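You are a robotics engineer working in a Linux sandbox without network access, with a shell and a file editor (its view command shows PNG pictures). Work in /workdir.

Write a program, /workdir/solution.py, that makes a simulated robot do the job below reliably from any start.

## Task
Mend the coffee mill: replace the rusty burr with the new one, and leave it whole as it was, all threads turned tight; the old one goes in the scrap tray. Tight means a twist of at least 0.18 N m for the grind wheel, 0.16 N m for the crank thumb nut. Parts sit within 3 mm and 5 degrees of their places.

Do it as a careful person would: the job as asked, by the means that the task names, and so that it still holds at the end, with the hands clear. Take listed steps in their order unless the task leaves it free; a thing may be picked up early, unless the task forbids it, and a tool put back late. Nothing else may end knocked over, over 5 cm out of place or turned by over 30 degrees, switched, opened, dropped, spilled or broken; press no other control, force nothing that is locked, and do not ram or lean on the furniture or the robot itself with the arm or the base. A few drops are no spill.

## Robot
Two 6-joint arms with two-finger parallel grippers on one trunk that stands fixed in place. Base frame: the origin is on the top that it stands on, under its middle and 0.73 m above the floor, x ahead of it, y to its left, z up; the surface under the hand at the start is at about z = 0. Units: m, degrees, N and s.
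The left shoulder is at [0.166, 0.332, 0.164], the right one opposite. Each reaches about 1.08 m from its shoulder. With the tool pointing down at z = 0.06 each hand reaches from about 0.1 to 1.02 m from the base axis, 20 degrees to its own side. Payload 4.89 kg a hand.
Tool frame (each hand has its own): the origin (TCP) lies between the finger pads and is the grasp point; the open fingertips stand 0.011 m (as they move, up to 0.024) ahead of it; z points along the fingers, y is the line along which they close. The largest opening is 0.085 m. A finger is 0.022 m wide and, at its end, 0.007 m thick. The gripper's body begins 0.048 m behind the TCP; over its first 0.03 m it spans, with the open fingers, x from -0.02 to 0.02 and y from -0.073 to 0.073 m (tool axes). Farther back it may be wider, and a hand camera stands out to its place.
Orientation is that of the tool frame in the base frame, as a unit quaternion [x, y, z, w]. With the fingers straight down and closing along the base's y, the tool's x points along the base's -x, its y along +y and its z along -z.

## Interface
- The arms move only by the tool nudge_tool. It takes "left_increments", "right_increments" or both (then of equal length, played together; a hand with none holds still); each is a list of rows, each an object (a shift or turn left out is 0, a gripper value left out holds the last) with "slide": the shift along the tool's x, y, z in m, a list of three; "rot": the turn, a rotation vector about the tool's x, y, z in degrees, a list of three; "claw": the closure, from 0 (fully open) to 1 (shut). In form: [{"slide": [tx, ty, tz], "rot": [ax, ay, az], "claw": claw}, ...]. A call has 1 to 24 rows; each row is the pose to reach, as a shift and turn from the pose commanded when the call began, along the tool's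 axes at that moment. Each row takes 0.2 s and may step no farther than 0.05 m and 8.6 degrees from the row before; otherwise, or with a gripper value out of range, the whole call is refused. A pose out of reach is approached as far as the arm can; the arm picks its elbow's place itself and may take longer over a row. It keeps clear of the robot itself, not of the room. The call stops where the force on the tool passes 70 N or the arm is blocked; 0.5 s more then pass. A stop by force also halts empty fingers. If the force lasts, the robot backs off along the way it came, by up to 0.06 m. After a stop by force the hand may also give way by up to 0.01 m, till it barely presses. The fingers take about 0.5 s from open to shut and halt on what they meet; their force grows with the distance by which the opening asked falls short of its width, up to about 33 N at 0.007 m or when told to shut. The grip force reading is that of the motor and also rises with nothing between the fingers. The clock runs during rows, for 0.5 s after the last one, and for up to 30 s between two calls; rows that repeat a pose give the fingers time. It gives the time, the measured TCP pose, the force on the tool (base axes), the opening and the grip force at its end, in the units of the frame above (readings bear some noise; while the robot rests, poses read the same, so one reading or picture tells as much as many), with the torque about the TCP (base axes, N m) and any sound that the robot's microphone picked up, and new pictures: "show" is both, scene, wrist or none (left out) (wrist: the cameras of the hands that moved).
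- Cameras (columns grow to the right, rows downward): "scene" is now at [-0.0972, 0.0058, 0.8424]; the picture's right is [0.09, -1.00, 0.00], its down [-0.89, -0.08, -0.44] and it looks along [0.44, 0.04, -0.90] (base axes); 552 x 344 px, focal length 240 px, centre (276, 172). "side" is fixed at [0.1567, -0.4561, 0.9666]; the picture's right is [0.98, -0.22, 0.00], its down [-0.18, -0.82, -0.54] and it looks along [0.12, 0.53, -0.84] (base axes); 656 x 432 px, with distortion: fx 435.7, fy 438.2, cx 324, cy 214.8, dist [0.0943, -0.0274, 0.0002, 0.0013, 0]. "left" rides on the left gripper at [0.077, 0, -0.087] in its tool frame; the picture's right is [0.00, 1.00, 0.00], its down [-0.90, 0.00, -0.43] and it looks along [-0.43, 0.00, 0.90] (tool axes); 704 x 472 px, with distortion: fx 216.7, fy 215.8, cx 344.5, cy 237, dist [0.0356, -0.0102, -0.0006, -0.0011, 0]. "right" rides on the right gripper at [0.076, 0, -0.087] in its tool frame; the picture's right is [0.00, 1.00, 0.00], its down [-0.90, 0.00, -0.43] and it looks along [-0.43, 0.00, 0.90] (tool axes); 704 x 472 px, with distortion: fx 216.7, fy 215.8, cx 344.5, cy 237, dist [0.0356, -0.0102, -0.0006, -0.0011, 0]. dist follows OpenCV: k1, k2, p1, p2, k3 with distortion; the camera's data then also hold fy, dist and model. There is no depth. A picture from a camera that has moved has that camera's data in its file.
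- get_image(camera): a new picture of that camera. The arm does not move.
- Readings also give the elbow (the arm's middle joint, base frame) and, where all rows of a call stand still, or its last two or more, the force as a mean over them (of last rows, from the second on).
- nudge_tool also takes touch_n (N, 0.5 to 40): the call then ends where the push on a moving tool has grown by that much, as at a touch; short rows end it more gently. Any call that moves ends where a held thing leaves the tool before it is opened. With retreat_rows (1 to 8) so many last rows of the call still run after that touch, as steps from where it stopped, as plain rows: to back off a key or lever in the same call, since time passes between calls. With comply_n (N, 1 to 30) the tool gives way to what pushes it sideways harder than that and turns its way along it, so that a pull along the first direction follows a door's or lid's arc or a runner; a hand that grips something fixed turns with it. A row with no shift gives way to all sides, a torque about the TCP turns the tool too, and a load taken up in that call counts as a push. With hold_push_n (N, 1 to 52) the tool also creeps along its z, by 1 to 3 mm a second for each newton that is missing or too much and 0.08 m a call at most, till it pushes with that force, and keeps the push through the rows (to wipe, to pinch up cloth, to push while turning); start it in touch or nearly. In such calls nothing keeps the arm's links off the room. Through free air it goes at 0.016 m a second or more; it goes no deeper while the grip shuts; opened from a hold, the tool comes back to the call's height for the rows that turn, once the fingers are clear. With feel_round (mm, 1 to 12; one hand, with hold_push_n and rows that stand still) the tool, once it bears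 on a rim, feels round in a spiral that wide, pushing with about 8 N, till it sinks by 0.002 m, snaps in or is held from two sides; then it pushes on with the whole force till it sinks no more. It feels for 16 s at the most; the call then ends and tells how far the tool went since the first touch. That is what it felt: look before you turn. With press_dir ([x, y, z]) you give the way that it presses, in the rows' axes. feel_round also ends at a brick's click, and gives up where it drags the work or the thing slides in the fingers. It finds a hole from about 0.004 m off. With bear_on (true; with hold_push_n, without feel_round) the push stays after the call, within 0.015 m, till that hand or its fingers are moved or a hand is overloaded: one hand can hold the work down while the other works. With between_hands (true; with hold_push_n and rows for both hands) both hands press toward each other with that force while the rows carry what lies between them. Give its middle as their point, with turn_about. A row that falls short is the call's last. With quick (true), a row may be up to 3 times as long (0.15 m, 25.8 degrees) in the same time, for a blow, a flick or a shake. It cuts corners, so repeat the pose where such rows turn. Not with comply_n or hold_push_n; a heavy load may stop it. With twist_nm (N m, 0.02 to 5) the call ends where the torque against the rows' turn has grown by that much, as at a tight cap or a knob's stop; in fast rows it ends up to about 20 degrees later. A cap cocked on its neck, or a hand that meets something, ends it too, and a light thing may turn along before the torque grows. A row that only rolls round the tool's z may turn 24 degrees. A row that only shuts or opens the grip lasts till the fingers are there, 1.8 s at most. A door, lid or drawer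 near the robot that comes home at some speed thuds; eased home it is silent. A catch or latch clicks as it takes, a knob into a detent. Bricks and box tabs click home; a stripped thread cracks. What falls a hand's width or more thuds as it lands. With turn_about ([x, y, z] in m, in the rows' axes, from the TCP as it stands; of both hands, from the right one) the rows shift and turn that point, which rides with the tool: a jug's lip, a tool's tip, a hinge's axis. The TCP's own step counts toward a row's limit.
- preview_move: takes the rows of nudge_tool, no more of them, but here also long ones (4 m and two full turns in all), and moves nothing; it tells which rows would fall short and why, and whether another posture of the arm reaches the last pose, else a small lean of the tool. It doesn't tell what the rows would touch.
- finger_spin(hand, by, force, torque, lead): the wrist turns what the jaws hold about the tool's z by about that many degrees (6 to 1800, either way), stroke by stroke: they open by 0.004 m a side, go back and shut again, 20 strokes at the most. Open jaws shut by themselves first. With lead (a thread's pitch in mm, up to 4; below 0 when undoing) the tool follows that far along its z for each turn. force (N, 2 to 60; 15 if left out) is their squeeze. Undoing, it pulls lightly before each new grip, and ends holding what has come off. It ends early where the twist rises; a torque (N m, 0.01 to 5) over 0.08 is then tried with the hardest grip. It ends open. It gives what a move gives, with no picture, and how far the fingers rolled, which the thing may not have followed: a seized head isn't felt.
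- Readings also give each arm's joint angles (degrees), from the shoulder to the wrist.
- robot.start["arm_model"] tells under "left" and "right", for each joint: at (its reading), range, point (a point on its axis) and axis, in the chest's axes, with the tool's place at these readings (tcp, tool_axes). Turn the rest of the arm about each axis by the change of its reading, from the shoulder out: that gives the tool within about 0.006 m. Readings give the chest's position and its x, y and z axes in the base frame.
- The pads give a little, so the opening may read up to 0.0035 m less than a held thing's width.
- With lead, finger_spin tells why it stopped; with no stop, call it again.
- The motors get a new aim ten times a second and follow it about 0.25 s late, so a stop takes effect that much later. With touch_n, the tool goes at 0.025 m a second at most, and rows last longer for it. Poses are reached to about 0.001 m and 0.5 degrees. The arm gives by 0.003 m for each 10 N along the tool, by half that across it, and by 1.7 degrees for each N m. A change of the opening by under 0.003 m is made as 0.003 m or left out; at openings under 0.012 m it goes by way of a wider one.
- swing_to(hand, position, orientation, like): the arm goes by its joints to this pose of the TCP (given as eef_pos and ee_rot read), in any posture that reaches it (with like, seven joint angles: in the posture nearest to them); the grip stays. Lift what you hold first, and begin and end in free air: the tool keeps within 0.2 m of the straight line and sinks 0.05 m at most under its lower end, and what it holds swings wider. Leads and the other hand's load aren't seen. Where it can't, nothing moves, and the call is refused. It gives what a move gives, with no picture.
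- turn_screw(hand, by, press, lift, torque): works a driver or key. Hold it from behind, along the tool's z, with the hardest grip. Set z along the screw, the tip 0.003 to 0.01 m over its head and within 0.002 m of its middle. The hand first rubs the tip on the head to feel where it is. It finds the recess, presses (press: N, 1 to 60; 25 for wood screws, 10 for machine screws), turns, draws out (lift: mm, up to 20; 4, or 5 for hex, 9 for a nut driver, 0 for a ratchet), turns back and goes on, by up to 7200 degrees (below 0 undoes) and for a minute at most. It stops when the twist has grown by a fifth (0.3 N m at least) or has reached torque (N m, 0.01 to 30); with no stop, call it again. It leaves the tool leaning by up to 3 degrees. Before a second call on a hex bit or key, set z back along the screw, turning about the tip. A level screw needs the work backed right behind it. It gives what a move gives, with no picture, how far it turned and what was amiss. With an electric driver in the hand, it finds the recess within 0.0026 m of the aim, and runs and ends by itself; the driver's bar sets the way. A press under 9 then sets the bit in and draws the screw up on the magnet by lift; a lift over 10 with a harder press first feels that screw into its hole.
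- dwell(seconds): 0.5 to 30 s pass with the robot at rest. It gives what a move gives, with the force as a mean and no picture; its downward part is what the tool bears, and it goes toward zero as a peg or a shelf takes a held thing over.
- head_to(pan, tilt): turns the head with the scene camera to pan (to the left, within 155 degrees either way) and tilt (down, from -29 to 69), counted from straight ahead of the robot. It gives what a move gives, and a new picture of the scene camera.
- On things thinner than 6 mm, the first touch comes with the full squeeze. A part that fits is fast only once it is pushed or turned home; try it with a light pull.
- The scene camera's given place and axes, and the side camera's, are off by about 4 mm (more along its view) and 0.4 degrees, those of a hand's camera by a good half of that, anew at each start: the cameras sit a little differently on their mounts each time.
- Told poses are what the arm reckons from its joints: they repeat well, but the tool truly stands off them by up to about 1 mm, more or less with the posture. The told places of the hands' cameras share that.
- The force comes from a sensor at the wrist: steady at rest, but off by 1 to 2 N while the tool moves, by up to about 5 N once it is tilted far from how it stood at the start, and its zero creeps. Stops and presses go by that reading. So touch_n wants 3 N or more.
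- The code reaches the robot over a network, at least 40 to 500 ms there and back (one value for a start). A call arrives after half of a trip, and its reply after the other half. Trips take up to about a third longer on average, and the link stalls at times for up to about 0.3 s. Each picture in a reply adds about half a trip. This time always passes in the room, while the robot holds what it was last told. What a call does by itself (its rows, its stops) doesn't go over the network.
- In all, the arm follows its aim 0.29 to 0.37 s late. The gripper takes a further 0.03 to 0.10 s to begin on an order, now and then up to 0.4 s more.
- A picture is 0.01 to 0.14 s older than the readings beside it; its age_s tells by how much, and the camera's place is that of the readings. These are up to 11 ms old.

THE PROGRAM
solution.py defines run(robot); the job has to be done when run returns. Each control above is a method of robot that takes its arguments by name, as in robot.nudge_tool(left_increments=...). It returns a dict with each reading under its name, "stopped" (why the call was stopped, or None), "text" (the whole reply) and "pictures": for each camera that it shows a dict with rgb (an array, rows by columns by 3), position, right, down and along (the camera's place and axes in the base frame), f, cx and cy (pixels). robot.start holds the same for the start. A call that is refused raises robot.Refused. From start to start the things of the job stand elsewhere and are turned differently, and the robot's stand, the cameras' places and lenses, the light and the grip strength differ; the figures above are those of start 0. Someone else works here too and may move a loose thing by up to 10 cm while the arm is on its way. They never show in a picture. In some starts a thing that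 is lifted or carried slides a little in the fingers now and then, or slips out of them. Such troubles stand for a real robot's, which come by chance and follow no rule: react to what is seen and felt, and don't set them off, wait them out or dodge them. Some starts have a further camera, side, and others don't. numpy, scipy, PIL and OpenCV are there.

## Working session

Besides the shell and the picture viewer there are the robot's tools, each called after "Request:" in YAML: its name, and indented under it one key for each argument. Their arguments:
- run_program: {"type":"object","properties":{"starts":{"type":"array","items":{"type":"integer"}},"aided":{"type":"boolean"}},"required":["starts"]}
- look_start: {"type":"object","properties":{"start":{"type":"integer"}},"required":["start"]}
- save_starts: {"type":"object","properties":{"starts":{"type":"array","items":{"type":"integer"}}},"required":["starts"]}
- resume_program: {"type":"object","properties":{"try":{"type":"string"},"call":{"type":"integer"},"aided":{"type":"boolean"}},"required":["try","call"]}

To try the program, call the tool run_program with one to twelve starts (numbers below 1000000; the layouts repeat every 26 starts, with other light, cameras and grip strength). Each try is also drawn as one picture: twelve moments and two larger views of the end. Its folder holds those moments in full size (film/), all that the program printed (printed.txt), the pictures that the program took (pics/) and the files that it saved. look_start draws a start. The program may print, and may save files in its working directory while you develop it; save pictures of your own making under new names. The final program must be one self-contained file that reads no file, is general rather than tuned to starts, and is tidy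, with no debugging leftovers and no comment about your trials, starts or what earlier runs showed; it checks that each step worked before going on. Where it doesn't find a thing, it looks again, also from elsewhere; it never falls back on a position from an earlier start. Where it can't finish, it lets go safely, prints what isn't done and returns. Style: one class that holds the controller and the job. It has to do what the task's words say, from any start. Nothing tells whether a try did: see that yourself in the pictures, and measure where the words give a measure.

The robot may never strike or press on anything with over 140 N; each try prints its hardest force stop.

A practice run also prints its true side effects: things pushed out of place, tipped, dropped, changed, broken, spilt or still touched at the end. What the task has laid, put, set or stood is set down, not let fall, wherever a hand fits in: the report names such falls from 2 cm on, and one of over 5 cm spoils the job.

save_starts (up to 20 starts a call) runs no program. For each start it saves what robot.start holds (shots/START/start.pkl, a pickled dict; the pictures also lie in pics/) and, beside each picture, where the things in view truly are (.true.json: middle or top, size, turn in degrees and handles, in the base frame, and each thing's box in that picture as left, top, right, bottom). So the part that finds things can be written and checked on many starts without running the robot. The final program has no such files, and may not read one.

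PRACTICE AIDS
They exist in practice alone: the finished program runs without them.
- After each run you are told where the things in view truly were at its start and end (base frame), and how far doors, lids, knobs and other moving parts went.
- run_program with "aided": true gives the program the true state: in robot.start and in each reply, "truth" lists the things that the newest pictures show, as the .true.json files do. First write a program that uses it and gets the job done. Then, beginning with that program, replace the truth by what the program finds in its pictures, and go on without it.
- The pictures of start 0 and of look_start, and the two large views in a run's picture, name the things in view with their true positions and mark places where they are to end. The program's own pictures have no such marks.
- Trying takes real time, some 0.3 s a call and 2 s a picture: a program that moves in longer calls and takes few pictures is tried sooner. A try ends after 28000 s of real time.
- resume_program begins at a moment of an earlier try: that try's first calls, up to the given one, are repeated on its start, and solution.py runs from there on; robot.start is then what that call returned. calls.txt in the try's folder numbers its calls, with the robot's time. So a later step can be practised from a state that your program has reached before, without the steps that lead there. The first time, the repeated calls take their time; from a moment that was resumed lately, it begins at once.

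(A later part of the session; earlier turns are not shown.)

```bash
cd /workdir && sed -n 800,1180p dev/v6/sol.py
```

```text
        return min((gaps(balls[:, :3], things) - balls[:, 3]).min(), under[radius > 0.015].min(),
                   np.maximum(tall, under - TALL).min(), (FAR - x - radius).min() + 0.02)

    def reaches(self, hand, pose):
        """Tells whether the arm can get to this pose without meeting the robot or the end of a joint."""
        poses = self.route(hand, pose)
        rows = self.rows(hand, [*poses[::math.ceil(len(poses) / 8)], poses[-1], pose])
        return 'fall short' not in self.robot.preview_move(**{hand + '_increments': rows})['text']

    def easiest(self, hand, poses, opening, skip=None):
        """Of poses in order of liking, the number of the first in reach with ample room, else of the roomiest.

        None if the hand fits nowhere."""
        things, tight, refused = self.obstacles(skip), [], 0
        for number, pose in enumerate(poses):
            gap = self.clearance(hand, pose, things, opening)
            if gap > 0.001:
                gap = min(gap, self.clearance(hand, shifted(pose, max(0, 0.27 - pose[2]) * UP), things, opening) + 0.01)
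            if gap > 0.008 and refused < 15:
                if self.reaches(hand, pose):
                    return number
                refused += 1
            elif gap > 0.001:
                tight.append((-min(gap, 0.008), number))
        return next((number for _, number in sorted(tight)[:15] if self.reaches(hand, poses[number])), None)

    def carried(self, hand, pose):
        """The place of the hand's load with the tool at this pose."""
        origin, axes = self.load[hand].place
        return Place(pose[:3] + tool_axes(pose) @ origin, tool_axes(pose) @ axes)

    def underside(self, hand, pose):
        """The height of the lowest point of the fingers and the load, counted from the TCP."""
        load = self.load[hand]
        fingers = (finger_corners(load.width if load else 0) @ tool_axes(pose)[2]).min()
        return min(fingers, floor_of(load.name, self.carried(hand, pose)) - pose[2]) if load else fingers

    def hovering(self, hand, xy, z, yaw, tilt):
        """The pose at which the load's middle is over the point, and nothing of it or the fingers under z."""
        pose = pose_at((0, 0), 0, yaw, tilt)
        return shifted(pose, np.r_[xy - centre_of(self.load[hand].name, self.carried(hand, pose)), z - self.underside(hand, pose)])

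    def free_spot(self, hand):
        """A pose that holds the load as upright as can be, a little above a bare place on the table."""
        load = self.load[hand]
        size = MESHES[load.name].size + 0.015 * (not load.proper)
        tilt = max(TILTS, key=lambda tilt: self.carried(hand, pose_at((0, 0), 0, 0, tilt)).axes[2, 2] - 1e-5 * abs(tilt))
        spots = self.table[::2, ::2].reshape(-1, 2)
        bare, table = self.room_at(self.bare_room, spots), self.room_at(self.table_room, spots)
        spots, bare, table = (values[bare > size + 0.005] for values in (spots, bare, table))
        gap = np.minimum(bare - size - 0.015, table - 0.07 - size / 2)
        for x, y, radius, top in self.obstacles()[1:]:
            gap = np.minimum(gap, distance(spots, (x, y)) - radius - size - 0.01 - min(top, 0.06))
        reach = distance(spots, self.base[hand]) + 0.002 * max(tilt - 30, 0)
        score = (np.minimum(gap, 0.03) + 0.15 * np.minimum(table, 0.17)
                 - 0.06 * distance(spots, self.mill) - 0.3 * np.maximum(0, abs(reach - 0.48) - 0.1)
                 - 0.3 * np.maximum(0, spots[:, 0] - FAR + 0.23))
        poses = []
        for spot in spots[np.argsort(-score)[:500]]:
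            disc = polar_grid(spot, np.linspace(0, size + 0.01, 5))
            if (in_sight(self.mill_view, disc, 0) & ~shows(self.mill_view, 'wood', disc, 0)).mean() < 0.04:
                poses += [self.hovering(hand, spot, 0.002, self.heading(hand, spot) + turn, tilt)
                          for turn in ((0,) if load.proper else (0, -45, 45, -90, 90))]
        number = self.easiest(hand, poses, load.width + 0.015)
        if number is None:
            raise RuntimeError(f'there is no room for the {load.name} on the table')
        return shifted(poses[number], 0.018 * UP)

    # ---------------------------------------------------------------- looking

    def look(self, hand):
        picture = self.robot.get_image(camera=hand)['pictures'][hand]
        rgb = picture['rgb'].astype(np.float32)
        red, green, blue = cv2.split(np.log(cv2.GaussianBlur(rgb, (0, 0), 0.8) + 6))
        tones = cv2.merge([green, red - green, green - blue])
        if hand not in self.wood:
            scene = tones[:FINGER_ROW]
            self.wood[hand] = np.median(scene[(scene[..., 0] > 3.5) & (scene[..., 2] > 0.15)], 0)
        axes = np.array([picture['right'], picture['down'], picture['along']]).T
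        lens = (picture['f'], picture['fy'], picture['cx'], picture['cy'], *picture['dist'])
        grain = cv2.GaussianBlur(abs(green - cv2.GaussianBlur(green, (0, 0), 3)), (0, 0), 1.5)
        view = View(rgb, tones - self.wood[hand], grain, np.array(picture['position']), axes, lens)
        return remounted(view, self.mounting[hand])

    @staticmethod
    def view_pose(xy, z, yaw, tilt=0.0):
        """The pose with the TCP at the height z whose camera looks down on the point past the fingers."""
        pose = pose_at(xy + (0.0008 * tilt) * along(yaw), z, yaw, tilt)
        return shifted(pose, -(tool_axes(pose) @ CAMERA) * (1, 1, 0))

    def look_from(self, hand, pose):
        self.travel(hand, pose, opening=None if self.load[hand] else 0.06)
        return self.look(hand)

    def look_from_any(self, hand, poses):
        """The view from the first of the poses that has room, or None."""
        number = self.easiest(hand, poses, 0.06)
        return None if number is None else self.look_from(hand, poses[number])

    def look_down(self, hand, xy, z):
        """Looks down on a point from whichever side has room, at this height or higher."""
        return self.look_from_any(hand, [self.view_pose(xy, z + extra, yaw, tilt) for extra in (0, 0.05, 0.1, 0.16)
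                                         for tilt in (0, 30) for yaw in self.yaws_around(hand, xy, 30)])

    def survey(self):
        """Finds the mill and the new burr's tray, and maps the table and where it is bare. Tells whether the mill stands."""
        views, found = [], None
        for xy in ((0.42, -0.34), (0.38, 0.12), (0.24, -0.04), (0.22, -0.16), (0.22, 0.16)):
            if not found or len(views) < 3:
                views.append(self.look_from('right', self.view_pose(np.array(xy), 0.40, 0.0)))
                found = find_mill(views[-1], np.array([0.3, 0.0]), 0.4) or found
        self.mill = found[0] if found else find_copper(views)
        bare = np.zeros(self.table.shape[:2], bool)
        table = distance(self.table, self.mill) < (0.11 if found else 0.16)
        for view in views:
            seen = in_sight(view, self.table, 0)
            wood = (seen & shows(view, 'wood', self.table, 0)).astype(np.uint8)
            bare |= cv2.morphologyEx(wood, cv2.MORPH_OPEN, np.ones((5, 5))) > 0
            for colour in ('blue', 'red'):
                tray = find_tray(view, colour, np.array([0.3, 0.0]), 0.6, 0.01)
                if tray is not None:
                    table |= distance(self.table, middle_of(tray)) < 0.1
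                    if colour == 'blue':
                        self.loose['new burr'] = standing(middle_of(tray), TRAY_FLOOR)
        table = cv2.morphologyEx((bare | table).astype(np.uint8), cv2.MORPH_CLOSE, np.ones((9, 9)))
        self.bare_room, self.table_room = (CELL * cv2.distanceTransform(mask.astype(np.uint8), cv2.DIST_L2, 5)
                                           for mask in (bare, table))
        return bool(found)

    def view_mill(self, hand):
        """Brings the camera straight above the mill. Returns the view and the rim by which the mill shows."""
        places = [(self.mill, 0.26), (self.mill, 0.36), (np.array([0.26, -0.1]), 0.4), (np.array([0.3, 0.1]), 0.4)]
        for _ in range(8):
            xy, z = places.pop(0)
            view = self.look_from(hand, self.view_pose(xy, z, self.outward(hand, xy)))
            found = find_mill(view, xy, 0.3 if z > 0.3 else 0.12)
            if found:
                self.mill = fit_circle(view, found[0], *found[1], 0.004, True)[0]
                if z < 0.3 and distance(self.mill, xy) < 0.012:
                    return view, found[1]
                places.insert(0, (self.mill, 0.26))
            elif not places:
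                break
        raise RuntimeError('the mill is lost from sight')

    def calibrate(self, hand):
        """Finds how the hand's camera truly sits, from views of the mill's rim from several sides."""
        for _ in range(3):
            view, (z, radius) = self.view_mill(hand)
            yaw = self.outward(hand, self.mill)
            poses = [self.view_pose(self.mill, 0.33, yaw), self.view_pose(self.mill, 0.26, yaw, 30)]
            poses += [pose_at(self.mill, 0.26, side)
                      for side in sorted((self.nearest_yaw(hand, self.mill, yaw + turn) for turn in (-120, 120)),
                                         key=lambda side: abs(side - yaw))]
            views = [view] + [self.look_from(hand, pose) for pose in poses]
            guess = np.r_[np.zeros(6), self.mill, radius]
            middles = [next((xy for _, xy in find_rings(view, self.mill, 0.02, z, radius)), self.mill) for view in views]
            for reach in (0.004, 0.002, 0.002):
                fits = [fit_circle(remounted(view, guess), xy, z, guess[8], reach, True) for view, xy in zip(views, middles)]
                guess = fit_mounting(views, [points for _, _, points in fits], z, guess)
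                middles = [guess[6:8]] * len(views)
            if all(distance(xy, guess[6:8]) < 0.0008 and len(points) > 30 for xy, _, points in fits):
                self.mounting[hand] = guess[:6]
                return
        raise RuntimeError(f'the {hand} camera cannot be calibrated on the mill')

    def measure_mill(self, hand):
        """Measures where the mill stands and how it is turned, and sees if the part last handled is on its shaft."""
        name = self.handled
        beneath = [other for other in self.mounted if other != name]
        if any(PARTS[fallen].seat < HOPPER_RIM[0] for fallen in self.lost):
            self.mill_view = self.look_from(hand, self.view_pose(self.mill, 0.26, self.outward(hand, self.mill)))
            if not find_mill(self.mill_view, self.mill, 0.011):
                self.mounted = beneath  # A fallen burr or hopper lies askew on it.
                return
        self.mill_view, rim = self.view_mill(hand)
        self.mounted = beneath
        if topmost_part(self.mill_view, self.mill, rim) == name:
            self.mounted.append(name)
            self.loose.pop(name, None)
            self.lost.pop(name, None)
        bar = find_bar(self.mill_view, self.mill, *BARS['crank']) if 'crank' in self.mounted and name != 'crank' else None
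        rough = (self.mill_yaw or 0.0) if bar is None else bar
        self.mill_yaw = rough + wrap(body_yaw(self.mill_view, self.mill) - rough, 90)

    def strays(self, view, name):
        """Spots on the table where something of the part's size and colour shows that is not accounted for."""
        grid, size = square_grid(view.origin[:2], 0.36, 0.002), MESHES[name].size
        z = 0.7 * min(size, 0.03)
        odd = in_sight(view, grid, z) & (self.room_at(self.table_room, grid) > 0.015) & shows(view, PARTS[name].colour, grid, z)
        for colour in ('wood', 'blue', 'red'):
            odd &= ~shows(view, colour, grid, z)
        odd = cv2.morphologyEx(odd.astype(np.uint8), cv2.MORPH_OPEN, np.ones((2, 2)))
        odd &= cv2.dilate(distance(edge_map(view, grid, z, 0.08), 0), np.ones((7, 7))) > 0.5
        for x, y, radius, top in self.obstacles()[1:]:
            ends = [view.origin[:2] + ((x, y) - view.origin[:2]) * (view.origin[2] - z) / (view.origin[2] - height)
                    for height in (0, min(top, view.origin[2] - 0.05))]
            cells = [np.rint((end - grid[0, 0]) / 0.002).astype(int)[::-1].tolist() for end in ends]
            cv2.line(odd, *cells, 0, round((radius + 0.003) / 0.001))
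        cover = cv2.GaussianBlur(odd.astype(np.float32), (0, 0), 0.5 * size / 0.002)
        peaks = (cover == cv2.dilate(cover, np.ones((round(size / 0.001) + 9,) * 2))) & (cover > PARTS[name].fill)
        return [(xy, floor_under(view, xy)) for xy in grid[peaks]]

    def inspect(self, hand, name, xy, floors, half, expected=np.zeros(3)):
        """Looks closely at a spot from above and from both sides. Returns how well the part matches there, and its place.

        The match counts for less where the fingers have missed before."""
        size, on_mill = MESHES[name].size, floors[0] > TRAY_TOP
        for _ in range(3):
            views = [self.look_down(hand, xy, floors[-1] + 0.088 + 0.5 * size)]
            if views[0] is None:
                break
            above = self.pose(hand)
            for side in (1, -1):
                views.append(self.look_from_any(hand, [
                    shifted(above, np.r_[side * aside * along(above[3] + 90), extra])
                    for extra, aside in ((0, 0.07), (0.05, 0.08), (0, 0.04), (0.1, 0.09), (0.16, 0.1))]))
            views = [view for view in views if view is not None]
            others = np.array([[*self.mill, 0.015 * (name != 'hopper'), 1]]) if on_mill else self.obstacles()
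            place, (seen, length) = max((best_place(views, name, xy, half, floor, others, expected) for floor in floors),
                                        key=lambda fit: merit(*fit[1]))
            centre, floor = centre_of(name, place), floor_of(name, place)
            colour = np.median([colour_share(view, name, place) for view in views])
            if on_mill:
                hidden = 'hopper' in self.mounted and distance(centre, self.mill) < 0.052 and floor < 0.15
                rests = floor > BODY_TOP - 0.003 - 0.4 * size and not hidden
            else:
                rests = floor < TRAY_TOP and self.room_at(self.table_room, centre) > 0
            if seen / length < 0.34 or colour < 0.2 or not rests:
                break
            if distance(centre, xy) < 0.018:
                misses = sum(other == name and distance(spot, centre) < 0.03 for other, spot in self.misses)
                return seen / length + 0.5 * colour - 0.06 * misses, refined(views[0], name, place) if place.axes[2, 2] > 0.7 else place
            xy, half, floors = centre, 0.02, [floor] if on_mill else floors
        return 0.0, None

    def hiding_places(self, hand, name, last):
        """Looks round for a part, and yields what is worth a close look (point, floors, half width), likeliest first."""
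        around = [*(self.mill + 0.15 * along(np.arange(0, 360, 90))),
                  *((x, SIDE[hand] * y) for x in (0.2, 0.45) for y in (-0.45, -0.2, 0.05, 0.25))]
        tried = []
        for number, spot in enumerate([last] + sorted(np.array(around), key=lambda spot: distance(spot, last))):
            view = self.look_down(hand, spot, 0.26)
            for xy, floor in sorted(self.strays(view, name), key=lambda stray: distance(stray[0], last))[:4] if view else []:
                if all(distance(xy, other) > 0.02 for other in tried):
                    tried.append(xy)
                    yield xy, [floor], 0.02 + MESHES[name].size
            if number == 0:
                yield self.mill, PERCHES, 0.08
            if number == 4:
                for xy in self.mill + 0.055 * along(self.mill_yaw + np.arange(45, 360, 90)):
                    yield xy, PERCHES[:1], 0.05

    def find(self, hand, name):
        """The place of a loose part: looks where it was left, around there, on the mill and all over the table.

        The longer the search, the weaker a match it is content with. None if the part is not seen."""
        place = self.loose.pop(name, None)
        last = centre_of(name, place) if place else self.lost.pop(name, self.mill)
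        best = self.inspect(hand, name, last, [floor_of(name, place)], 0.035, place.axes[:, 2]) if place else (0.0, None)
        spots = self.hiding_places(hand, name, last)
        for tries in range(5 * bool(place), 45):
            spot = best[0] < max(LIKELY, SURE - 0.015 * tries) and next(spots, None)
            if not spot:
                break
            best = max(best, self.inspect(hand, name, *spot), key=lambda found: found[0])
        if best[0] < LIKELY:
            self.lost[name] = last
            return None
        self.loose[name] = best[1]
        return best[1]

    def find_scrap_tray(self, guess):
        """Outline of the scrap tray's rim, seen from above it."""
        places = [(guess, 0.2), (np.array([0.3, 0.35]), 0.3), (np.array([0.35, 0.15]), 0.33)]
        for _ in range(6):
            xy, z = places.pop(0)
            yaw = self.outward('left', xy)
            view = self.look_from('left', self.view_pose(xy + 0.07 * along(yaw), z, yaw, 30))
            outline = find_tray(view, 'red', xy, 0.3, TRAY_TOP)
            if outline is not None:
                if distance(middle_of(outline), xy) < 0.03:
                    return outline
                places.insert(0, (middle_of(outline), 0.2))
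            elif not places:
                break
        raise RuntimeError('the scrap tray is not found')

    # ---------------------------------------------------------------- handling

    def bottom(self, hand):
        """The measured height of the underside of an upright load."""
        return placed(self.load[hand].place.origin, self.measured(hand))[2]

    def lower(self, hand, bottom, step=0.001, touch=5):
        """Moves an upright load straight down or up to this height. Tells whether nothing was touched."""
        return self.rise(hand, bottom - self.carried(hand, self.pose(hand)).origin[2], step=step, touch_n=touch)

    def holds(self, hand):
        """Tells whether the hand still has its load."""
        load = self.load[hand]
        if load and abs(self.state[hand + '_width'] - load.width) > 0.004:
            self.lost[load.name] = centre_of(load.name, self.carried(hand, self.pose(hand)))
            self.load[hand] = None
        return self.load[hand] is not None

    def take(self, hand, name, place, grasp):
        """Comes down on the part and shuts the fingers on it. Tells whether it is held."""
        axes = tool_axes(grasp.pose)
        near = shifted(grasp.pose, -0.022 * axes[:, 2])
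        on_mill = distance(grasp.pose[:2], self.mill) < 0.03
        above = shifted(near, max(0, SHAFT_TOP + 0.036 - near[2]) * on_mill * UP)
        if not self.travel(hand, above, grasp.width + 0.015):
            return False
        goals = [near, grasp.pose] if above[2] > near[2] else [grasp.pose]
        if self.move(hand, *goals, step=0.004, touch_n=6) or distance(self.measured(hand).origin, grasp.pose[:3]) < 0.0022:
            self.jaws(hand, 0)
            if abs(self.state[hand + '_width'] - grasp.width) < 0.003:
                held = Place((place.origin - grasp.pose[:3]) @ axes, axes.T @ place.axes)
                self.load[hand] = Load(name, self.state[hand + '_width'], grasp.proper, held)
                self.loose.pop(name, None)
                return True
        self.let_go(hand, grasp.width, above[2])
        return False

    def let_go(self, hand, width, height=0.0):
        """Opens the fingers a little wider than this, draws them back, and rises to at least this height."""
        self.jaws(hand, width + 0.013)
        self.load[hand] = None
        back = shifted(self.pose(hand), -0.03 * self.aim[hand].axes[:, 2])
        goals = [back, shifted(back, (height - back[2]) * UP)] if height > back[2] else [back]
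        self.move(hand, *goals, step=0.015)
        self.settle(hand)

    def set_down(self, hand, pose):
        """Carries the load to this pose and lowers it till it rests. Tells whether it got there."""
        load = self.load[hand]
        there = self.travel(hand, pose)
        if not self.holds(hand):
            return False
        if not there:
            raise RuntimeError(f'the way is blocked for the {load.name}')
        self.rise(hand, -0.032, step=0.002, touch_n=4)
        rests = self.holds(hand)
        if rests:
            place = self.carried(hand, pose)
            floor = TRAY_FLOOR * (self.room_at(self.bare_room, centre_of(load.name, place)) == 0)
            self.loose[load.name] = resting(load.name, centre_of(load.name, place), floor, place.axes)
        self.let_go(hand, load.width)
        return rests

    def lay_aside(self, hand):
        """Puts the load on the table, upright if the grasp allows. Tells whether it got there."""
        return self.holds(hand) and self.set_down(hand, self.free_spot(hand))

    def tumble(self, hand):
        """Turns the held hopper round aslant just over the table, so that what has fallen into it drops out."""
        spot, things = self.free_spot(hand), self.obstacles()
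        sweep = np.r_[0:135:15, 135:-135:-15, -135:1:15]
        paths = [[rolled(self.hovering(hand, spot[:2], 0.008, spot[3] + turn, 50), degrees - turn) for degrees in sweep]
                 for turn in (0, -30, 30, -60, 60, -90, 90)]
        paths = [path for path in paths if min(self.clearance(hand, pose, things, 0.022) for pose in path) > 0.005]
        number = self.easiest(hand, [path[0] for path in paths], 0.022)
        if number is not None and self.travel(hand, spot):
            self.move(hand, *paths[number], spot, shifted(spot, 0.04 * UP))
            self.lost = dict.fromkeys(self.lost, spot[:2])

    def grasps(self, hand, name, place):
        """Ways to take a loose part, in order of liking."""
        part, xy, part_yaw = PARTS[name], place.origin[:2], bearing(place.axes[:, 0])
        yaws = self.yaws_around(hand, xy, 15) if place.axes[2, 2] > 0.7 else []
        if yaws and part.period > 90:
            yaw = self.nearest_yaw(hand, xy, part_yaw, 180)
            yaws = [yaw, self.nearest_yaw(hand, xy, yaw + 180)]
        if name == 'crank' and is_upright(place):
            yaws = [yaw for yaw in yaws if abs(wrap(self.mill_yaw + yaw - part_yaw - self.heading(hand, self.mill))) < 150]
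        yield [axial_grasp(name, place, yaw) for yaw in yaws]
        pinches = sorted(pinch_grasps(name, place), key=lambda pinch: pinch[0] + self.chance.uniform(0, 6))
        for _, grasp in pinches:
            grasp.pose[3] = self.nearest_yaw(hand, grasp.pose[:2] - WRIST_BEHIND * tool_axes(grasp.pose)[:2, 2], grasp.pose[3])
        for _, alike in itertools.groupby(pinches, key=lambda pinch: pinch[1].width):
```

```bash
cd /workdir && sed -n 1180,1545p dev/v6/sol.py
```

```text
        for _, alike in itertools.groupby(pinches, key=lambda pinch: pinch[1].width):
            yield [grasp for _, grasp in alike]

    def pick_up(self, hand, name):
        """Takes a loose part whose place is known, as it lies. Tells whether it is in the hand."""
        self.handled, place = name, self.loose[name]
        floor = floor_of(name, place)
        for grasps in self.grasps(hand, name, place):
            number = self.easiest(hand, [grasp.pose for grasp in grasps], grasps[0].width + 0.015, name) if grasps else None
            if number is not None:
                if self.take(hand, name, place, grasps[number]):
                    self.rise(hand, 0.03 if floor < TRAY_TOP else SHAFT_TOP + 0.012 - floor, step=0.015)
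                    return self.holds(hand)
                break
        self.misses.append((name, centre_of(name, place)))
        return False

    def tip_up(self, hand, name):
        """Pushes a part that lies aslant at its highest point, so that it rocks back on its base.

        Tells whether there was room for that."""
        place = self.loose[name]
        points = placed(MESHES[name].ends[0], place)
        peak, way = points[points[:, 2].argmax()], along(bearing(place.axes[:, 2]))
        stood = standing(place.origin[:2] - 0.015 * way, 0.0)
        if (gaps(placed(MESHES[name].points, stood), self.obstacles(name)).min() < 0.005
                or self.room_at(self.bare_room, stood.origin[:2]) < 0.035):
            return False
        starts = [pose_at(peak[:2] + 0.03 * way, peak[2] + 0.014, self.nearest_yaw(hand, peak, bearing(way) + turn))
                  for turn in (0, 180)]
        starts = [start for start in starts
                  if self.clearance(hand, shifted(start, np.r_[-0.07 * way, 0]), self.obstacles(name), 0.02) > 0.005]
        number = self.easiest(hand, starts, 0.02, name)
        if number is None or not self.travel(hand, starts[number], 0.02):
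            return False
        self.move(hand, shifted(starts[number], np.r_[-0.07 * way, 0]), step=0.004, touch_n=6)
        self.rise(hand, 0.03)
        self.settle(hand)
        self.loose[name] = stood
        return True

    def stand_mill_up(self, hand):
        """Takes a mill that lies on its side by the thumb nut, and raises it on to its base. Tells whether it was tried."""
        yaw, width = self.outward(hand, self.mill), PARTS['thumb nut'].grip.width
        views = [self.look_from(hand, self.view_pose(self.mill + aside * along(yaw + 90), 0.23, yaw)) for aside in (0, 0.08, -0.08)]
        place, (seen, length) = best_place(views, 'mill', self.mill, 0.08, 0.0, self.obstacles(), np.zeros(3))
        nut, lean = placed(NUT_HEIGHT * UP, place), math.acos(place.axes[2, 2])
        back = bearing(-place.axes[:, 2])
        leans = np.linspace(lean, 0, 14)
        heights = np.maximum.accumulate(NUT_HEIGHT * np.cos(leans) + BODY_HALF * np.sin(leans) - BODY_TOP * np.minimum(np.cos(leans), 0))
        heights += np.linspace(0, 0.008, len(leans))
        paths = []
        for turn, first in ((0, -30), (0, -22), (0, -12), (180, 50), (180, 30)):
            yaw = self.nearest_yaw(hand, nut, back + turn)
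            tilts = np.clip(first - np.sign(first) * np.degrees(lean - leans), -65, 72)
            poses = [pose_at(nut[:2] + aside * along(back), nut[2] + z - heights[0], yaw, tilt)
                     for aside, z, tilt in zip(np.linspace(0, 0.08, len(leans)), heights, tilts)]
            paths.append([shifted(pose, (0.009 - fingertip(width)) * tool_axes(pose)[:, 2]) for pose in poses])
        paths = [path for path in paths if self.clearance(hand, path[-1], self.obstacles(), width) > 0]
        number = self.easiest(hand, [path[0] for path in paths], width + 0.015) if merit(seen, length) > 0 else None
        if number is None:
            return False
        if self.take(hand, 'mill', place, Grasp(paths[number][0], width, False)):
            self.move(hand, *paths[number][1:], step=0.008)
            self.rise(hand, -0.03, step=0.002, touch_n=10)
            self.let_go(hand, width, 0.3)
        return True

    # ---------------------------------------------------------------- work on the shaft

    def unscrew(self, hand, again):
        """Undoes the held part stroke by stroke until it lifts off its thread.

        On a second go it may have fallen back and be caught on the thread's start, so it is first turned forward."""
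        load, pitch, turned = self.load[hand], PARTS[self.load[hand].name].pitch, 0
        if again:
            self.roll(hand, 90, pitch / 4, 6, twist_nm=0.12)
        while turned < 360 * (THREAD_TURNS + 3):
            stroke = WRIST_LIMIT + self.wrist(hand)
            self.roll(hand, -stroke, -pitch * stroke / 360 - 0.0005 * again)
            turned += stroke
            if again or turned > 360 * THREAD_TURNS + 60:
                before = self.pose(hand)
                if self.rise(hand, 0.006, step=0.002, touch_n=3):
                    return
                self.move(hand, before, step=0.002)
            self.jaws(hand, load.width + 0.012)
            self.roll(hand, WRIST_LIMIT - self.wrist(hand))
            self.jaws(hand, 0)
        raise RuntimeError(f'the {load.name} does not come off its thread')

    def screw_on(self, hand):
        """Runs the held part down its thread and tightens it. Tells whether it is tight."""
        load = self.load[hand]
        pitch, slack = PARTS[load.name].pitch, 360 * THREAD_TURNS - 90
        idle = self.state[hand + '_moment'][2]
        self.rise(hand, -0.001)
        turned, ready = 0, load.name != 'thumb nut'
        while turned < 360 * (THREAD_TURNS + 3) and self.holds(hand):
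            start = self.wrist(hand)
            room = WRIST_LIMIT - start
            quick = min(room, max(0, slack - turned))
            slow = (room - quick) * ready
            free = quick < 1 or self.roll(hand, quick, pitch * quick / 360, 20, twist_nm=0.15)
            free = free and (slow < 1 or self.roll(hand, slow, pitch * slow / 360, 6, twist_nm=0.12))
            turned += self.wrist(hand) - start
            if not free and self.tighten(hand, idle):
                return turned > 360 * (THREAD_TURNS - 1)
            if not ready and turned > slack - 20:
                self.lead_crank(hand)
                ready = True
            self.jaws(hand, load.width + 0.012)
            self.roll(hand, -WRIST_LIMIT - self.wrist(hand))
            idle = self.state[hand + '_moment'][2]
            self.jaws(hand, 0)
        return False

    def lead_crank(self, hand):
        """Lets go of the slack nut, leads the crank by its knob a little past its place, and takes the nut again.

        Tightening the nut drags the crank back by about as much."""
        point, _, width = PARTS['crank'].pinches[0]
        self.let_go(hand, self.load[hand].width)
        self.measure_mill(hand)
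        bar = find_bar(self.mill_view, self.mill, *BARS['crank'])
        place = self.seat('crank') if bar is None else standing(self.mill, PARTS['crank'].seat, bar)
        knob, goal = (placed(np.array(point), at) for at in (place, standing(self.mill, place.origin[2], self.mill_yaw + 3)))
        poses = [pose_at(knob[:2], knob[2], yaw, tilt) for tilt in (0, 25, 45) for yaw in self.yaws_around(hand, knob[:2], 45)]
        poses = [shifted(pose, (0.007 - fingertip(width)) * tool_axes(pose)[:, 2]) for pose in poses]
        number = self.easiest(hand, poses, width + 0.015, 'crank')
        if number is not None and self.take(hand, 'crank', place, Grasp(poses[number], width, False)):
            self.move(hand, shifted(poses[number], goal - knob), step=0.002)
            self.let_go(hand, width)
            self.measure_mill(hand)
        nut, yaw = self.seat('thumb nut'), self.heading(hand, self.mill) + SIDE[hand] * WRIST_LIMIT
        self.take(hand, 'thumb nut', nut, axial_grasp('thumb nut', nut, yaw))

    def tighten(self, hand, idle):
        """Turns on in small steps, bearing down so that the mill stays put. Tells whether the twist is reached."""
        self.rise(hand, -0.0015)
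        for _ in range(25):
            if self.state[hand + '_moment'][2] - idle > TIGHT:
                return True
            if self.wrist(hand) > WRIST_LIMIT + 4:
                break
            self.roll(hand, 2.5)
        self.rise(hand, 0.0015)
        return False

    def wiggle(self, hand, radius, sway):
        """Bears lightly on the shaft and circles, so that the hole finds it."""
        self.rise(hand, -0.0012)
        centre = self.pose(hand)
        poses = [centre + np.r_[radius * min(1, i / 14) * along(i * 1080 / 22), -0.001 * i / 22,
                                sway * math.sin(i * math.pi / 11), 0, 0] for i in range(1, 23)]
        self.nudge(hand, self.rows(hand, poses + [shifted(centre, -0.001 * UP)] * 2))

    def slide_on(self, hand):
        """Slides the held part down the shaft to its seat, or to the top of its thread. Tells whether it is there."""
        part = PARTS[self.load[hand].name]
        goal = part.seat + part.pitch * THREAD_TURNS
        sag = 0.010 if part.seat == BURR.seat else 0.002  # Nothing can hold a burr or hopper up so near its seat.
        for attempt in range(7):
            if attempt:
                self.wiggle(hand, 0.001 + 0.0004 * attempt, 3 + attempt if part.period in (90, 360) else 0)
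            free = self.bottom(hand) < SHOULDER - 0.003 or self.lower(hand, max(SHOULDER - 0.005, goal - 0.004))
            if free and goal < SHOULDER - 0.012:
                free = self.lower(hand, goal + 0.004, step=0.0025)
            free = free and self.lower(hand, goal - 0.004)
            if not self.holds(hand) or free:
                return False
            if self.bottom(hand) < goal + sag:
                return True
        return False

    def lift_off(self, hand):
        """Draws the held part off the shaft. Tells whether it is still held."""
        width = self.load[hand].width
        for touch in (8, 12, 20):
            if self.lower(hand, SHAFT_TOP + 0.008, step=0.004, touch=touch) and self.holds(hand):
                return True
            if not self.holds(hand):
                break
        self.let_go(hand, width, MILL_TOP + 0.034)
        return False

    def take_off(self, hand, name, again=False):
        """Takes the topmost part off the mill. Tells whether it is in the hand."""
        self.handled, part, place = name, PARTS[name], self.seat(name)
        bar = find_bar(self.mill_view, self.mill, *BARS[name]) if name in BARS else None
        if bar is not None:
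            place = standing(self.mill, part.seat, bar)
            if name == 'hopper' and not again:
                self.hopper_turn = bar - self.mill_yaw
        if part.pitch:
            yaw = self.heading(hand, self.mill) - SIDE[hand] * (WRIST_LIMIT - 90 * again)
        elif part.period:
            yaw = self.nearest_yaw(hand, self.mill, bearing(place.axes[:, 0]), min(part.period, 180))
        else:
            yaw = self.outward(hand, self.mill)
        if not self.take(hand, name, place, axial_grasp(name, place, yaw)):
            return False
        if part.pitch:
            self.unscrew(hand, again)
        return self.lift_off(hand)

    def fit(self, hand):
        """Puts the load on the shaft, and lets go of it. Tells whether it is seated and tight."""
        load = self.load[hand]
        part = PARTS[load.name]
        if part.pitch:
            yaw = self.heading(hand, self.mill) + SIDE[hand] * WRIST_LIMIT
        elif part.period:
            turn = bearing(self.seat(load.name).axes[:, 0]) - bearing((DOWN @ load.place.axes)[:, 0])
            yaw = self.nearest_yaw(hand, self.mill, turn, part.period)
        else:
            yaw = self.outward(hand, self.mill)
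        there = self.travel(hand, axial_grasp(load.name, standing(self.mill, SHAFT_TOP + 0.009), yaw).pose)
        if there and self.holds(hand) and self.slide_on(hand):
            done = not part.pitch or self.screw_on(hand)
            self.lost[load.name] = self.mill
            self.let_go(hand, load.width, MILL_TOP + 0.034)
            return done
        if not self.holds(hand):
            self.let_go(hand, load.width, MILL_TOP + 0.034)
        elif not there or self.lift_off(hand):
            self.lay_aside(hand)
        return False

    # ---------------------------------------------------------------- the job

    def gather(self, name):
        """Looks for a part that fell, and takes it down to the table if it lies on the mill."""
        for _ in range(4):
            place = self.find('right', name)
            if not place or floor_of(name, place) < BODY_TOP / 2:
                break
            if self.pick_up('right', name):
                self.lay_aside('right')
        self.measure_mill('right')

    def remove(self, name, again=False):
        """Moves the topmost part from the mill to the table. Whatever fell into the hopper comes out with it."""
        for attempt in range(7):
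            if name not in self.mounted:
                for fallen in [fallen for fallen in self.lost if name in (fallen, 'hopper')]:
                    self.gather(fallen)
                return
            if self.take_off('right', name, again or attempt > 0):
                if again or attempt > 0:
                    self.measure_mill('right')
                if name == 'hopper' and self.lost and self.holds('right'):
                    self.tumble('right')
                self.lay_aside('right')
            self.measure_mill('right')
        raise RuntimeError(f'the {name} does not come off')

    def install(self, name):
        """Moves a part from the table to its seat on the mill; one that does not stand well is first stood up.

        If it is nowhere to be seen, the hopper is taken off again and emptied."""
        emptied = False
        for _ in range(12):
            if name in self.mounted:
                self.remove(name, True)
            for lower in REBUILD[len(self.mounted):REBUILD.index(name)]:
                self.install(lower)
            if not self.find('right', name):
                if emptied or 'hopper' not in self.mounted:
                    raise RuntimeError(f'the {name} is not found')
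                for lower in self.mounted[:0:-1]:
                    self.remove(lower)
                emptied = True
            elif name == 'hopper' and 0.3 < self.loose[name].axes[2, 2] < 0.6 and self.tip_up('right', name):
                continue
            elif self.pick_up('right', name):
                if not self.load['right'].proper:
                    self.lay_aside('right')
                    continue
                done = self.fit('right')
                self.measure_mill('right')
                if done and name in self.mounted:
                    return
        raise RuntimeError(f'the {name} does not go on')

    def scrap_rusty_burr(self):
        name = 'rusty burr'
        self.travel('right', self.rest_pose('right', -20, 0.45, 0.30))
        self.swing_left(60, 0)
        tray = self.find_scrap_tray(np.array([0.25, 0.35]))
        if not self.mounting['left'].any():
            self.calibrate('left')
        self.measure_mill('left')
        laid = False
        for attempt in range(9):
            if name not in self.mounted:
                place = self.find('left', name)
                if not place:
                    raise RuntimeError('the rusty burr is not found')
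                if (laid or attempt > 4) and cv2.pointPolygonTest(tray, tuple(centre_of(name, place)), True) > 0.012:
                    self.swing_left(30, 120)
                    self.measure_mill('right')
                    return
            laid = False
            if (self.take_off if name in self.mounted else self.pick_up)('left', name):
                tray = self.find_scrap_tray(middle_of(tray))
                xy = middle_of(tray)
                laid = self.holds('left') and self.set_down('left', self.hovering('left', xy, 0.024, self.outward('left', xy), 30))
            if laid:
                self.mounted = []
            elif name in self.mounted:
                self.measure_mill('left')
        raise RuntimeError('the rusty burr does not get into the scrap tray')

    def prepare(self):
        self.swing_left(40, 120)
        for attempt in range(4):
            if self.survey():
                break
            if attempt == 3 or not self.stand_mill_up('right'):
                raise RuntimeError('the mill is not seen standing, and cannot be stood up')
        self.calibrate('right')
        self.measure_mill('right')

    def withdraw(self):
        """Lowers any load till it rests, opens the hands and raises them."""
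        for hand in SIDE:
            if self.holds(hand):
                if distance(self.pose(hand)[:2], self.mill) > 0.02 or self.bottom(hand) > SHAFT_TOP:
                    self.rise(hand, -self.pose(hand)[2], step=0.004, touch_n=4)
                self.let_go(hand, self.load[hand].width)
            if self.pose(hand)[2] < 0.3:
                self.rise(hand, 0.32 - self.pose(hand)[2])

    def persist(self, hand, step, *arguments):
        """Runs a step. After a mishap the hand gets clear, looks at the mill anew, frees itself and tries again."""
        for _ in range(2):
            try:
                return step(*arguments)
            except RuntimeError:
                if self.load[hand] and distance(self.pose(hand)[:2], self.mill) < 0.02:
                    self.let_go(hand, self.load[hand].width)
                self.rise(hand, max(0, 0.28 - self.pose(hand)[2]), step=0.02)
                self.measure_mill(hand)
                self.lay_aside(hand)
        return step(*arguments)

    def mend(self):
        steps = [(f'take the {name} off', 'right', self.remove, name) for name in reversed(STACK)]
        steps += [('put the rusty burr in the scrap tray', 'left', self.scrap_rusty_burr)]
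        steps += [(f'put the {name} on', 'right', self.install, name) for name in REBUILD]
        try:
            self.prepare()
            while steps:
                self.persist(*steps[0][1:])
                steps.pop(0)
            print('The mill is mended and the rusty burr is in the scrap tray.')
        except (RuntimeError, self.robot.Refused) as trouble:
            print(f'Stopped because {trouble}. Not done: {"; ".join(step[0] for step in steps)}.')
        self.withdraw()


def run(robot):
    MillMender(robot).mend()
```

```bash
cd /workdir && cp dev/v6/sol.py solution.py && python -c "import solution; print('ok')" && grep -n "truth\|open(" solution.py
```

```text
ok
```

Request:
run_program:
  starts: [208,209,210,211,212,216]
  aided: false

```text
start 208: the program ran to its end; ended at 1179 s after 532 calls; force stops 0; side effects: none; picture: runs/048_start208/film.png
truly, at the start (base frame, m): coffee mill body middle [0.273, 0.167, 0.102], turned -110.0 degrees; new burr middle [0.251, -0.239, 0.02], turned -114.0 degrees; mill hopper middle [0.273, 0.167, 0.133], turned -110.0 degrees; lock collar middle [0.273, 0.167, 0.176], turned -110.0 degrees; mill crank middle [0.256, 0.121, 0.203], turned -110.0 degrees; grind wheel middle [0.273, 0.167, 0.168], turned -110.0 degrees; crank thumb nut middle [0.273, 0.167, 0.201], turned -110.0 degrees; rusty burr middle [0.273, 0.167, 0.119], turned -110.0 degrees; cmill scrap top [0.236, 0.407, 0.004], turned -73.0 degrees; coffee mill leaflet middle [0.656, 0.07, 0.133], turned -92.0 degrees; coffee mill drawer middle [0.253, 0.175, 0.028], slid to 0.0 (shut 0.0, open 0.06)
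truly, at the end (base frame, m): coffee mill body middle [0.276, 0.16, 0.102], turned -112.0 degrees; new burr middle [0.276, 0.159, 0.119], turned 151.0 degrees; mill hopper middle [0.276, 0.16, 0.133], turned -112.0 degrees; lock collar middle [0.276, 0.16, 0.176], turned -115.0 degrees; mill crank middle [0.257, 0.114, 0.203], turned -113.0 degrees; grind wheel middle [0.276, 0.16, 0.167], turned -38.0 degrees; crank thumb nut middle [0.276, 0.16, 0.201], turned 16.0 degrees; rusty burr middle [0.246, 0.404, 0.02], turned -65.0 degrees; cmill scrap top [0.236, 0.407, 0.004], turned -73.0 degrees; coffee mill drawer middle [0.257, 0.167, 0.028], slid to 0.0 (shut 0.0, open 0.06); coffee mill leaflet middle [0.656, 0.07, 0.133], turned -92.0 degrees; scrap tray middle [0.236, 0.407, 0.015], turned -73.0 degrees
truly, parts that move: coffee mill drawer slides from 0 (shut) to 60 (open) mm: 0 at the start, 0 to 0 on the way, 0 at the end
The mill is mended and the rusty burr is in the scrap tray.

start 209: the program ran to its end; ended at 968 s after 484 calls; force stops 0; side effects: none; picture: runs/048_start209/film.png
truly, at the start (base frame, m): coffee mill body middle [0.283, 0.18, 0.102], turned -112.0 degrees; new burr middle [0.213, -0.283, 0.02], turned -93.0 degrees; mill hopper middle [0.283, 0.18, 0.133], turned -112.0 degrees; lock collar middle [0.283, 0.18, 0.176], turned -112.0 degrees; mill crank middle [0.264, 0.134, 0.203], turned -112.0 degrees; grind wheel middle [0.283, 0.18, 0.168], turned -112.0 degrees; crank thumb nut middle [0.283, 0.18, 0.201], turned -112.0 degrees; rusty burr middle [0.283, 0.18, 0.119], turned -112.0 degrees; cmill scrap top [0.233, 0.384, 0.004], turned -101.0 degrees; coffee mill drawer middle [0.263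, 0.188, 0.028], slid to 0.0 (shut 0.0, open 0.06); coffee mill leaflet middle [0.632, 0.172, 0.133], turned -95.0 degrees
truly, at the end (base frame, m): coffee mill body middle [0.286, 0.177, 0.102], turned -112.0 degrees; new burr middle [0.286, 0.176, 0.119], turned 178.0 degrees; mill hopper middle [0.286, 0.176, 0.133], turned -113.0 degrees; lock collar middle [0.286, 0.176, 0.176], turned -24.0 degrees; mill crank middle [0.268, 0.131, 0.203], turned -112.0 degrees; grind wheel middle [0.286, 0.177, 0.167], turned 28.0 degrees; crank thumb nut middle [0.286, 0.177, 0.201], turned 16.0 degrees; rusty burr middle [0.242, 0.381, 0.02], turned -76.0 degrees; cmill scrap top [0.233, 0.384, 0.004], turned -101.0 degrees; coffee mill drawer middle [0.267, 0.184, 0.028], slid to 0.0 (shut 0.0, open 0.06); coffee mill leaflet middle [0.632, 0.172, 0.133], turned -95.0 degrees; scrap tray middle [0.233, 0.384, 0.015], turned -101.0 degrees
truly, parts that move: coffee mill drawer slides from 0 (shut) to 60 (open) mm: 0 at the start, 0 to 0 on the way, 0 at the end
The mill is mended and the rusty burr is in the scrap tray.

start 210: the program ran to its end; ended at 841 s after 488 calls; force stops 0; side effects: none; picture: runs/048_start210/film.png
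truly, at the start (base frame, m): coffee mill body middle [0.18, -0.05, 0.102], turned -80.0 degrees; new burr middle [0.207, -0.473, 0.02], turned -59.0 degrees; mill hopper middle [0.18, -0.05, 0.133], turned -80.0 degrees; lock collar middle [0.18, -0.05, 0.176], turned -80.0 degrees; mill crank middle [0.189, -0.099, 0.203], turned -80.0 degrees; grind wheel middle [0.18, -0.05, 0.168], turned -80.0 degrees; crank thumb nut middle [0.18, -0.05, 0.201], turned -80.0 degrees; rusty burr middle [0.18, -0.05, 0.119], turned -80.0 degrees; cmill scrap top [0.278, 0.256, 0.004], turned -79.0 degrees; coffee mill leaflet middle [0.643, 0.026, 0.133], turned -95.0 degrees
truly, at the end (base frame, m): coffee mill body middle [0.179, -0.057, 0.102], turned -80.0 degrees; new burr middle [0.179, -0.058, 0.119], turned 32.0 degrees; mill hopper middle [0.179, -0.058, 0.133], turned -80.0 degrees; lock collar middle [0.179, -0.057, 0.176], turned 97.0 degrees; mill crank middle [0.186, -0.106, 0.203], turned -82.0 degrees; grind wheel middle [0.179, -0.057, 0.167], turned 172.0 degrees; crank thumb nut middle [0.179, -0.057, 0.201], turned 47.0 degrees; rusty burr middle [0.288, 0.25, 0.02], turned 174.0 degrees; cmill scrap top [0.278, 0.256, 0.004], turned -79.0 degrees; coffee mill drawer middle [0.158, -0.061, 0.028], slid to 0.0 (shut 0.0, open 0.06); scrap tray middle [0.278, 0.256, 0.015], turned -79.0 degrees
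truly, parts that move: coffee mill drawer slides from 0 (shut) to 60 (open) mm: 0 at the start, 0 to 0 on the way, 0 at the end
The mill is mended and the rusty burr is in the scrap tray.

start 211: the program ran to its end; ended at 896 s after 489 calls; force stops 0; side effects: none; picture: runs/048_start211/film.png
truly, at the start (base frame, m): coffee mill body middle [0.196, -0.099, 0.102], turned -76.0 degrees; new burr middle [0.226, -0.408, 0.02], turned -91.0 degrees; mill hopper middle [0.196, -0.099, 0.133], turned -76.0 degrees; lock collar middle [0.196, -0.099, 0.176], turned -76.0 degrees; mill crank middle [0.208, -0.147, 0.203], turned -76.0 degrees; grind wheel middle [0.196, -0.099, 0.168], turned -76.0 degrees; crank thumb nut middle [0.196, -0.099, 0.201], turned -76.0 degrees; rusty burr middle [0.196, -0.099, 0.119], turned -76.0 degrees; cmill scrap top [0.239, 0.301, 0.004], turned -71.0 degrees; coffee mill leaflet middle [0.639, -0.029, 0.133], turned -90.0 degrees
truly, at the end (base frame, m): coffee mill body middle [0.199, -0.097, 0.102], turned -80.0 degrees; new burr middle [0.199, -0.098, 0.119], turned -33.0 degrees; mill hopper middle [0.199, -0.098, 0.133], turned -81.0 degrees; lock collar middle [0.199, -0.097, 0.176], turned 96.0 degrees; mill crank middle [0.207, -0.146, 0.203], turned -81.0 degrees; grind wheel middle [0.199, -0.097, 0.167], turned 55.0 degrees; crank thumb nut middle [0.199, -0.097, 0.201], turned 34.0 degrees; rusty burr middle [0.249, 0.296, 0.02], turned -177.0 degrees; cmill scrap top [0.239, 0.301, 0.004], turned -71.0 degrees; coffee mill drawer middle [0.178, -0.101, 0.028], slid to 0.0 (shut 0.0, open 0.06)
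truly, parts that move: coffee mill drawer slides from 0 (shut) to 60 (open) mm: 0 at the start, 0 to 0 on the way, 0 at the end
The mill is mended and the rusty burr is in the scrap tray.

start 212: the program ran to its end; ended at 1036 s after 582 calls; force stops 0; side effects: none; picture: runs/048_start212/film.png
truly, at the start (base frame, m): coffee mill body middle [0.368, -0.18, 0.102], turned -93.0 degrees; new burr middle [0.259, -0.331, 0.02], turned -107.0 degrees; mill hopper middle [0.368, -0.18, 0.133], turned -93.0 degrees; lock collar middle [0.368, -0.18, 0.176], turned -93.0 degrees; mill crank middle [0.366, -0.23, 0.203], turned -93.0 degrees; grind wheel middle [0.368, -0.18, 0.168], turned -93.0 degrees; crank thumb nut middle [0.368, -0.18, 0.201], turned -93.0 degrees; rusty burr middle [0.368, -0.18, 0.119], turned -93.0 degrees; cmill scrap top [0.274, 0.375, 0.004], turned -60.0 degrees; coffee mill leaflet middle [0.62, 0.079, 0.133], turned -100.0 degrees
truly, at the end (base frame, m): coffee mill body middle [0.38, -0.179, 0.102], turned -95.0 degrees; new burr middle [0.381, -0.179, 0.119], turned -98.0 degrees; mill hopper middle [0.381, -0.179, 0.133], turned -95.0 degrees; lock collar middle [0.38, -0.179, 0.176], turned -98.0 degrees; mill crank middle [0.375, -0.228, 0.203], turned -96.0 degrees; grind wheel middle [0.38, -0.179, 0.167], turned -161.0 degrees; crank thumb nut middle [0.38, -0.179, 0.201], turned 56.0 degrees; rusty burr middle [0.284, 0.373, 0.02], turned -139.0 degrees; cmill scrap top [0.274, 0.375, 0.004], turned -60.0 degrees; coffee mill drawer middle [0.359, -0.177, 0.028], slid to 0.0 (shut 0.0, open 0.06); coffee mill leaflet middle [0.62, 0.079, 0.133], turned -100.0 degrees; blue parts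 tray middle [0.259, -0.331, 0.006], turned -107.0 degrees
truly, parts that move: coffee mill drawer slides from 0 (shut) to 60 (open) mm: 0 at the start, 0 to 0 on the way, 0 at the end
The mill is mended and the rusty burr is in the scrap tray.

start 216: the program ran to its end; ended at 1068 s after 583 calls; force stops 0; side effects: none; picture: runs/048_start216/film.png
truly, at the start (base frame, m): coffee mill body middle [0.317, 0.046, 0.062], turned -136.0 degrees; new burr middle [0.26, -0.367, 0.02], turned -64.0 degrees; mill hopper middle [0.337, 0.024, 0.054], turned -136.0 degrees; lock collar middle [0.367, -0.006, 0.043], turned -137.0 degrees; mill crank middle [0.35, -0.059, 0.036], turned -136.0 degrees; grind wheel middle [0.361, 0.001, 0.045], turned -137.0 degrees; crank thumb nut middle [0.384, -0.023, 0.036], turned -138.0 degrees; cmill scrap top [0.218, 0.324, 0.004], turned -110.0 degrees; coffee mill leaflet middle [0.625, -0.093, 0.133], turned -92.0 degrees; coffee mill drawer middle [0.27, 0.093, 0.101], slid to -0.0 (shut 0.0, open 0.06)
truly, at the end (base frame, m): coffee mill body middle [0.34, 0.007, 0.102], turned 173.0 degrees; new burr middle [0.34, 0.007, 0.119], turned -134.0 degrees; mill hopper middle [0.34, 0.007, 0.133], turned 171.0 degrees; lock collar middle [0.341, 0.007, 0.176], turned 172.0 degrees; mill crank middle [0.335, -0.042, 0.203], turned -97.0 degrees; grind wheel middle [0.34, 0.007, 0.167], turned 11.0 degrees; crank thumb nut middle [0.34, 0.007, 0.201], turned -2.0 degrees; rusty burr middle [0.224, 0.317, 0.02], turned -177.0 degrees; cmill scrap top [0.218, 0.324, 0.004], turned -110.0 degrees; coffee mill drawer middle [0.343, 0.028, 0.028], slid to 0.0001 (shut 0.0, open 0.06);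 coffee mill leaflet middle [0.625, -0.093, 0.133], turned -92.0 degrees
truly, parts that move: coffee mill drawer slides from 0 (shut) to 60 (open) mm: -0 at the start, -0 to 0.1 on the way, 0.1 at the end
The mill is mended and the rusty burr is in the scrap tray.
```

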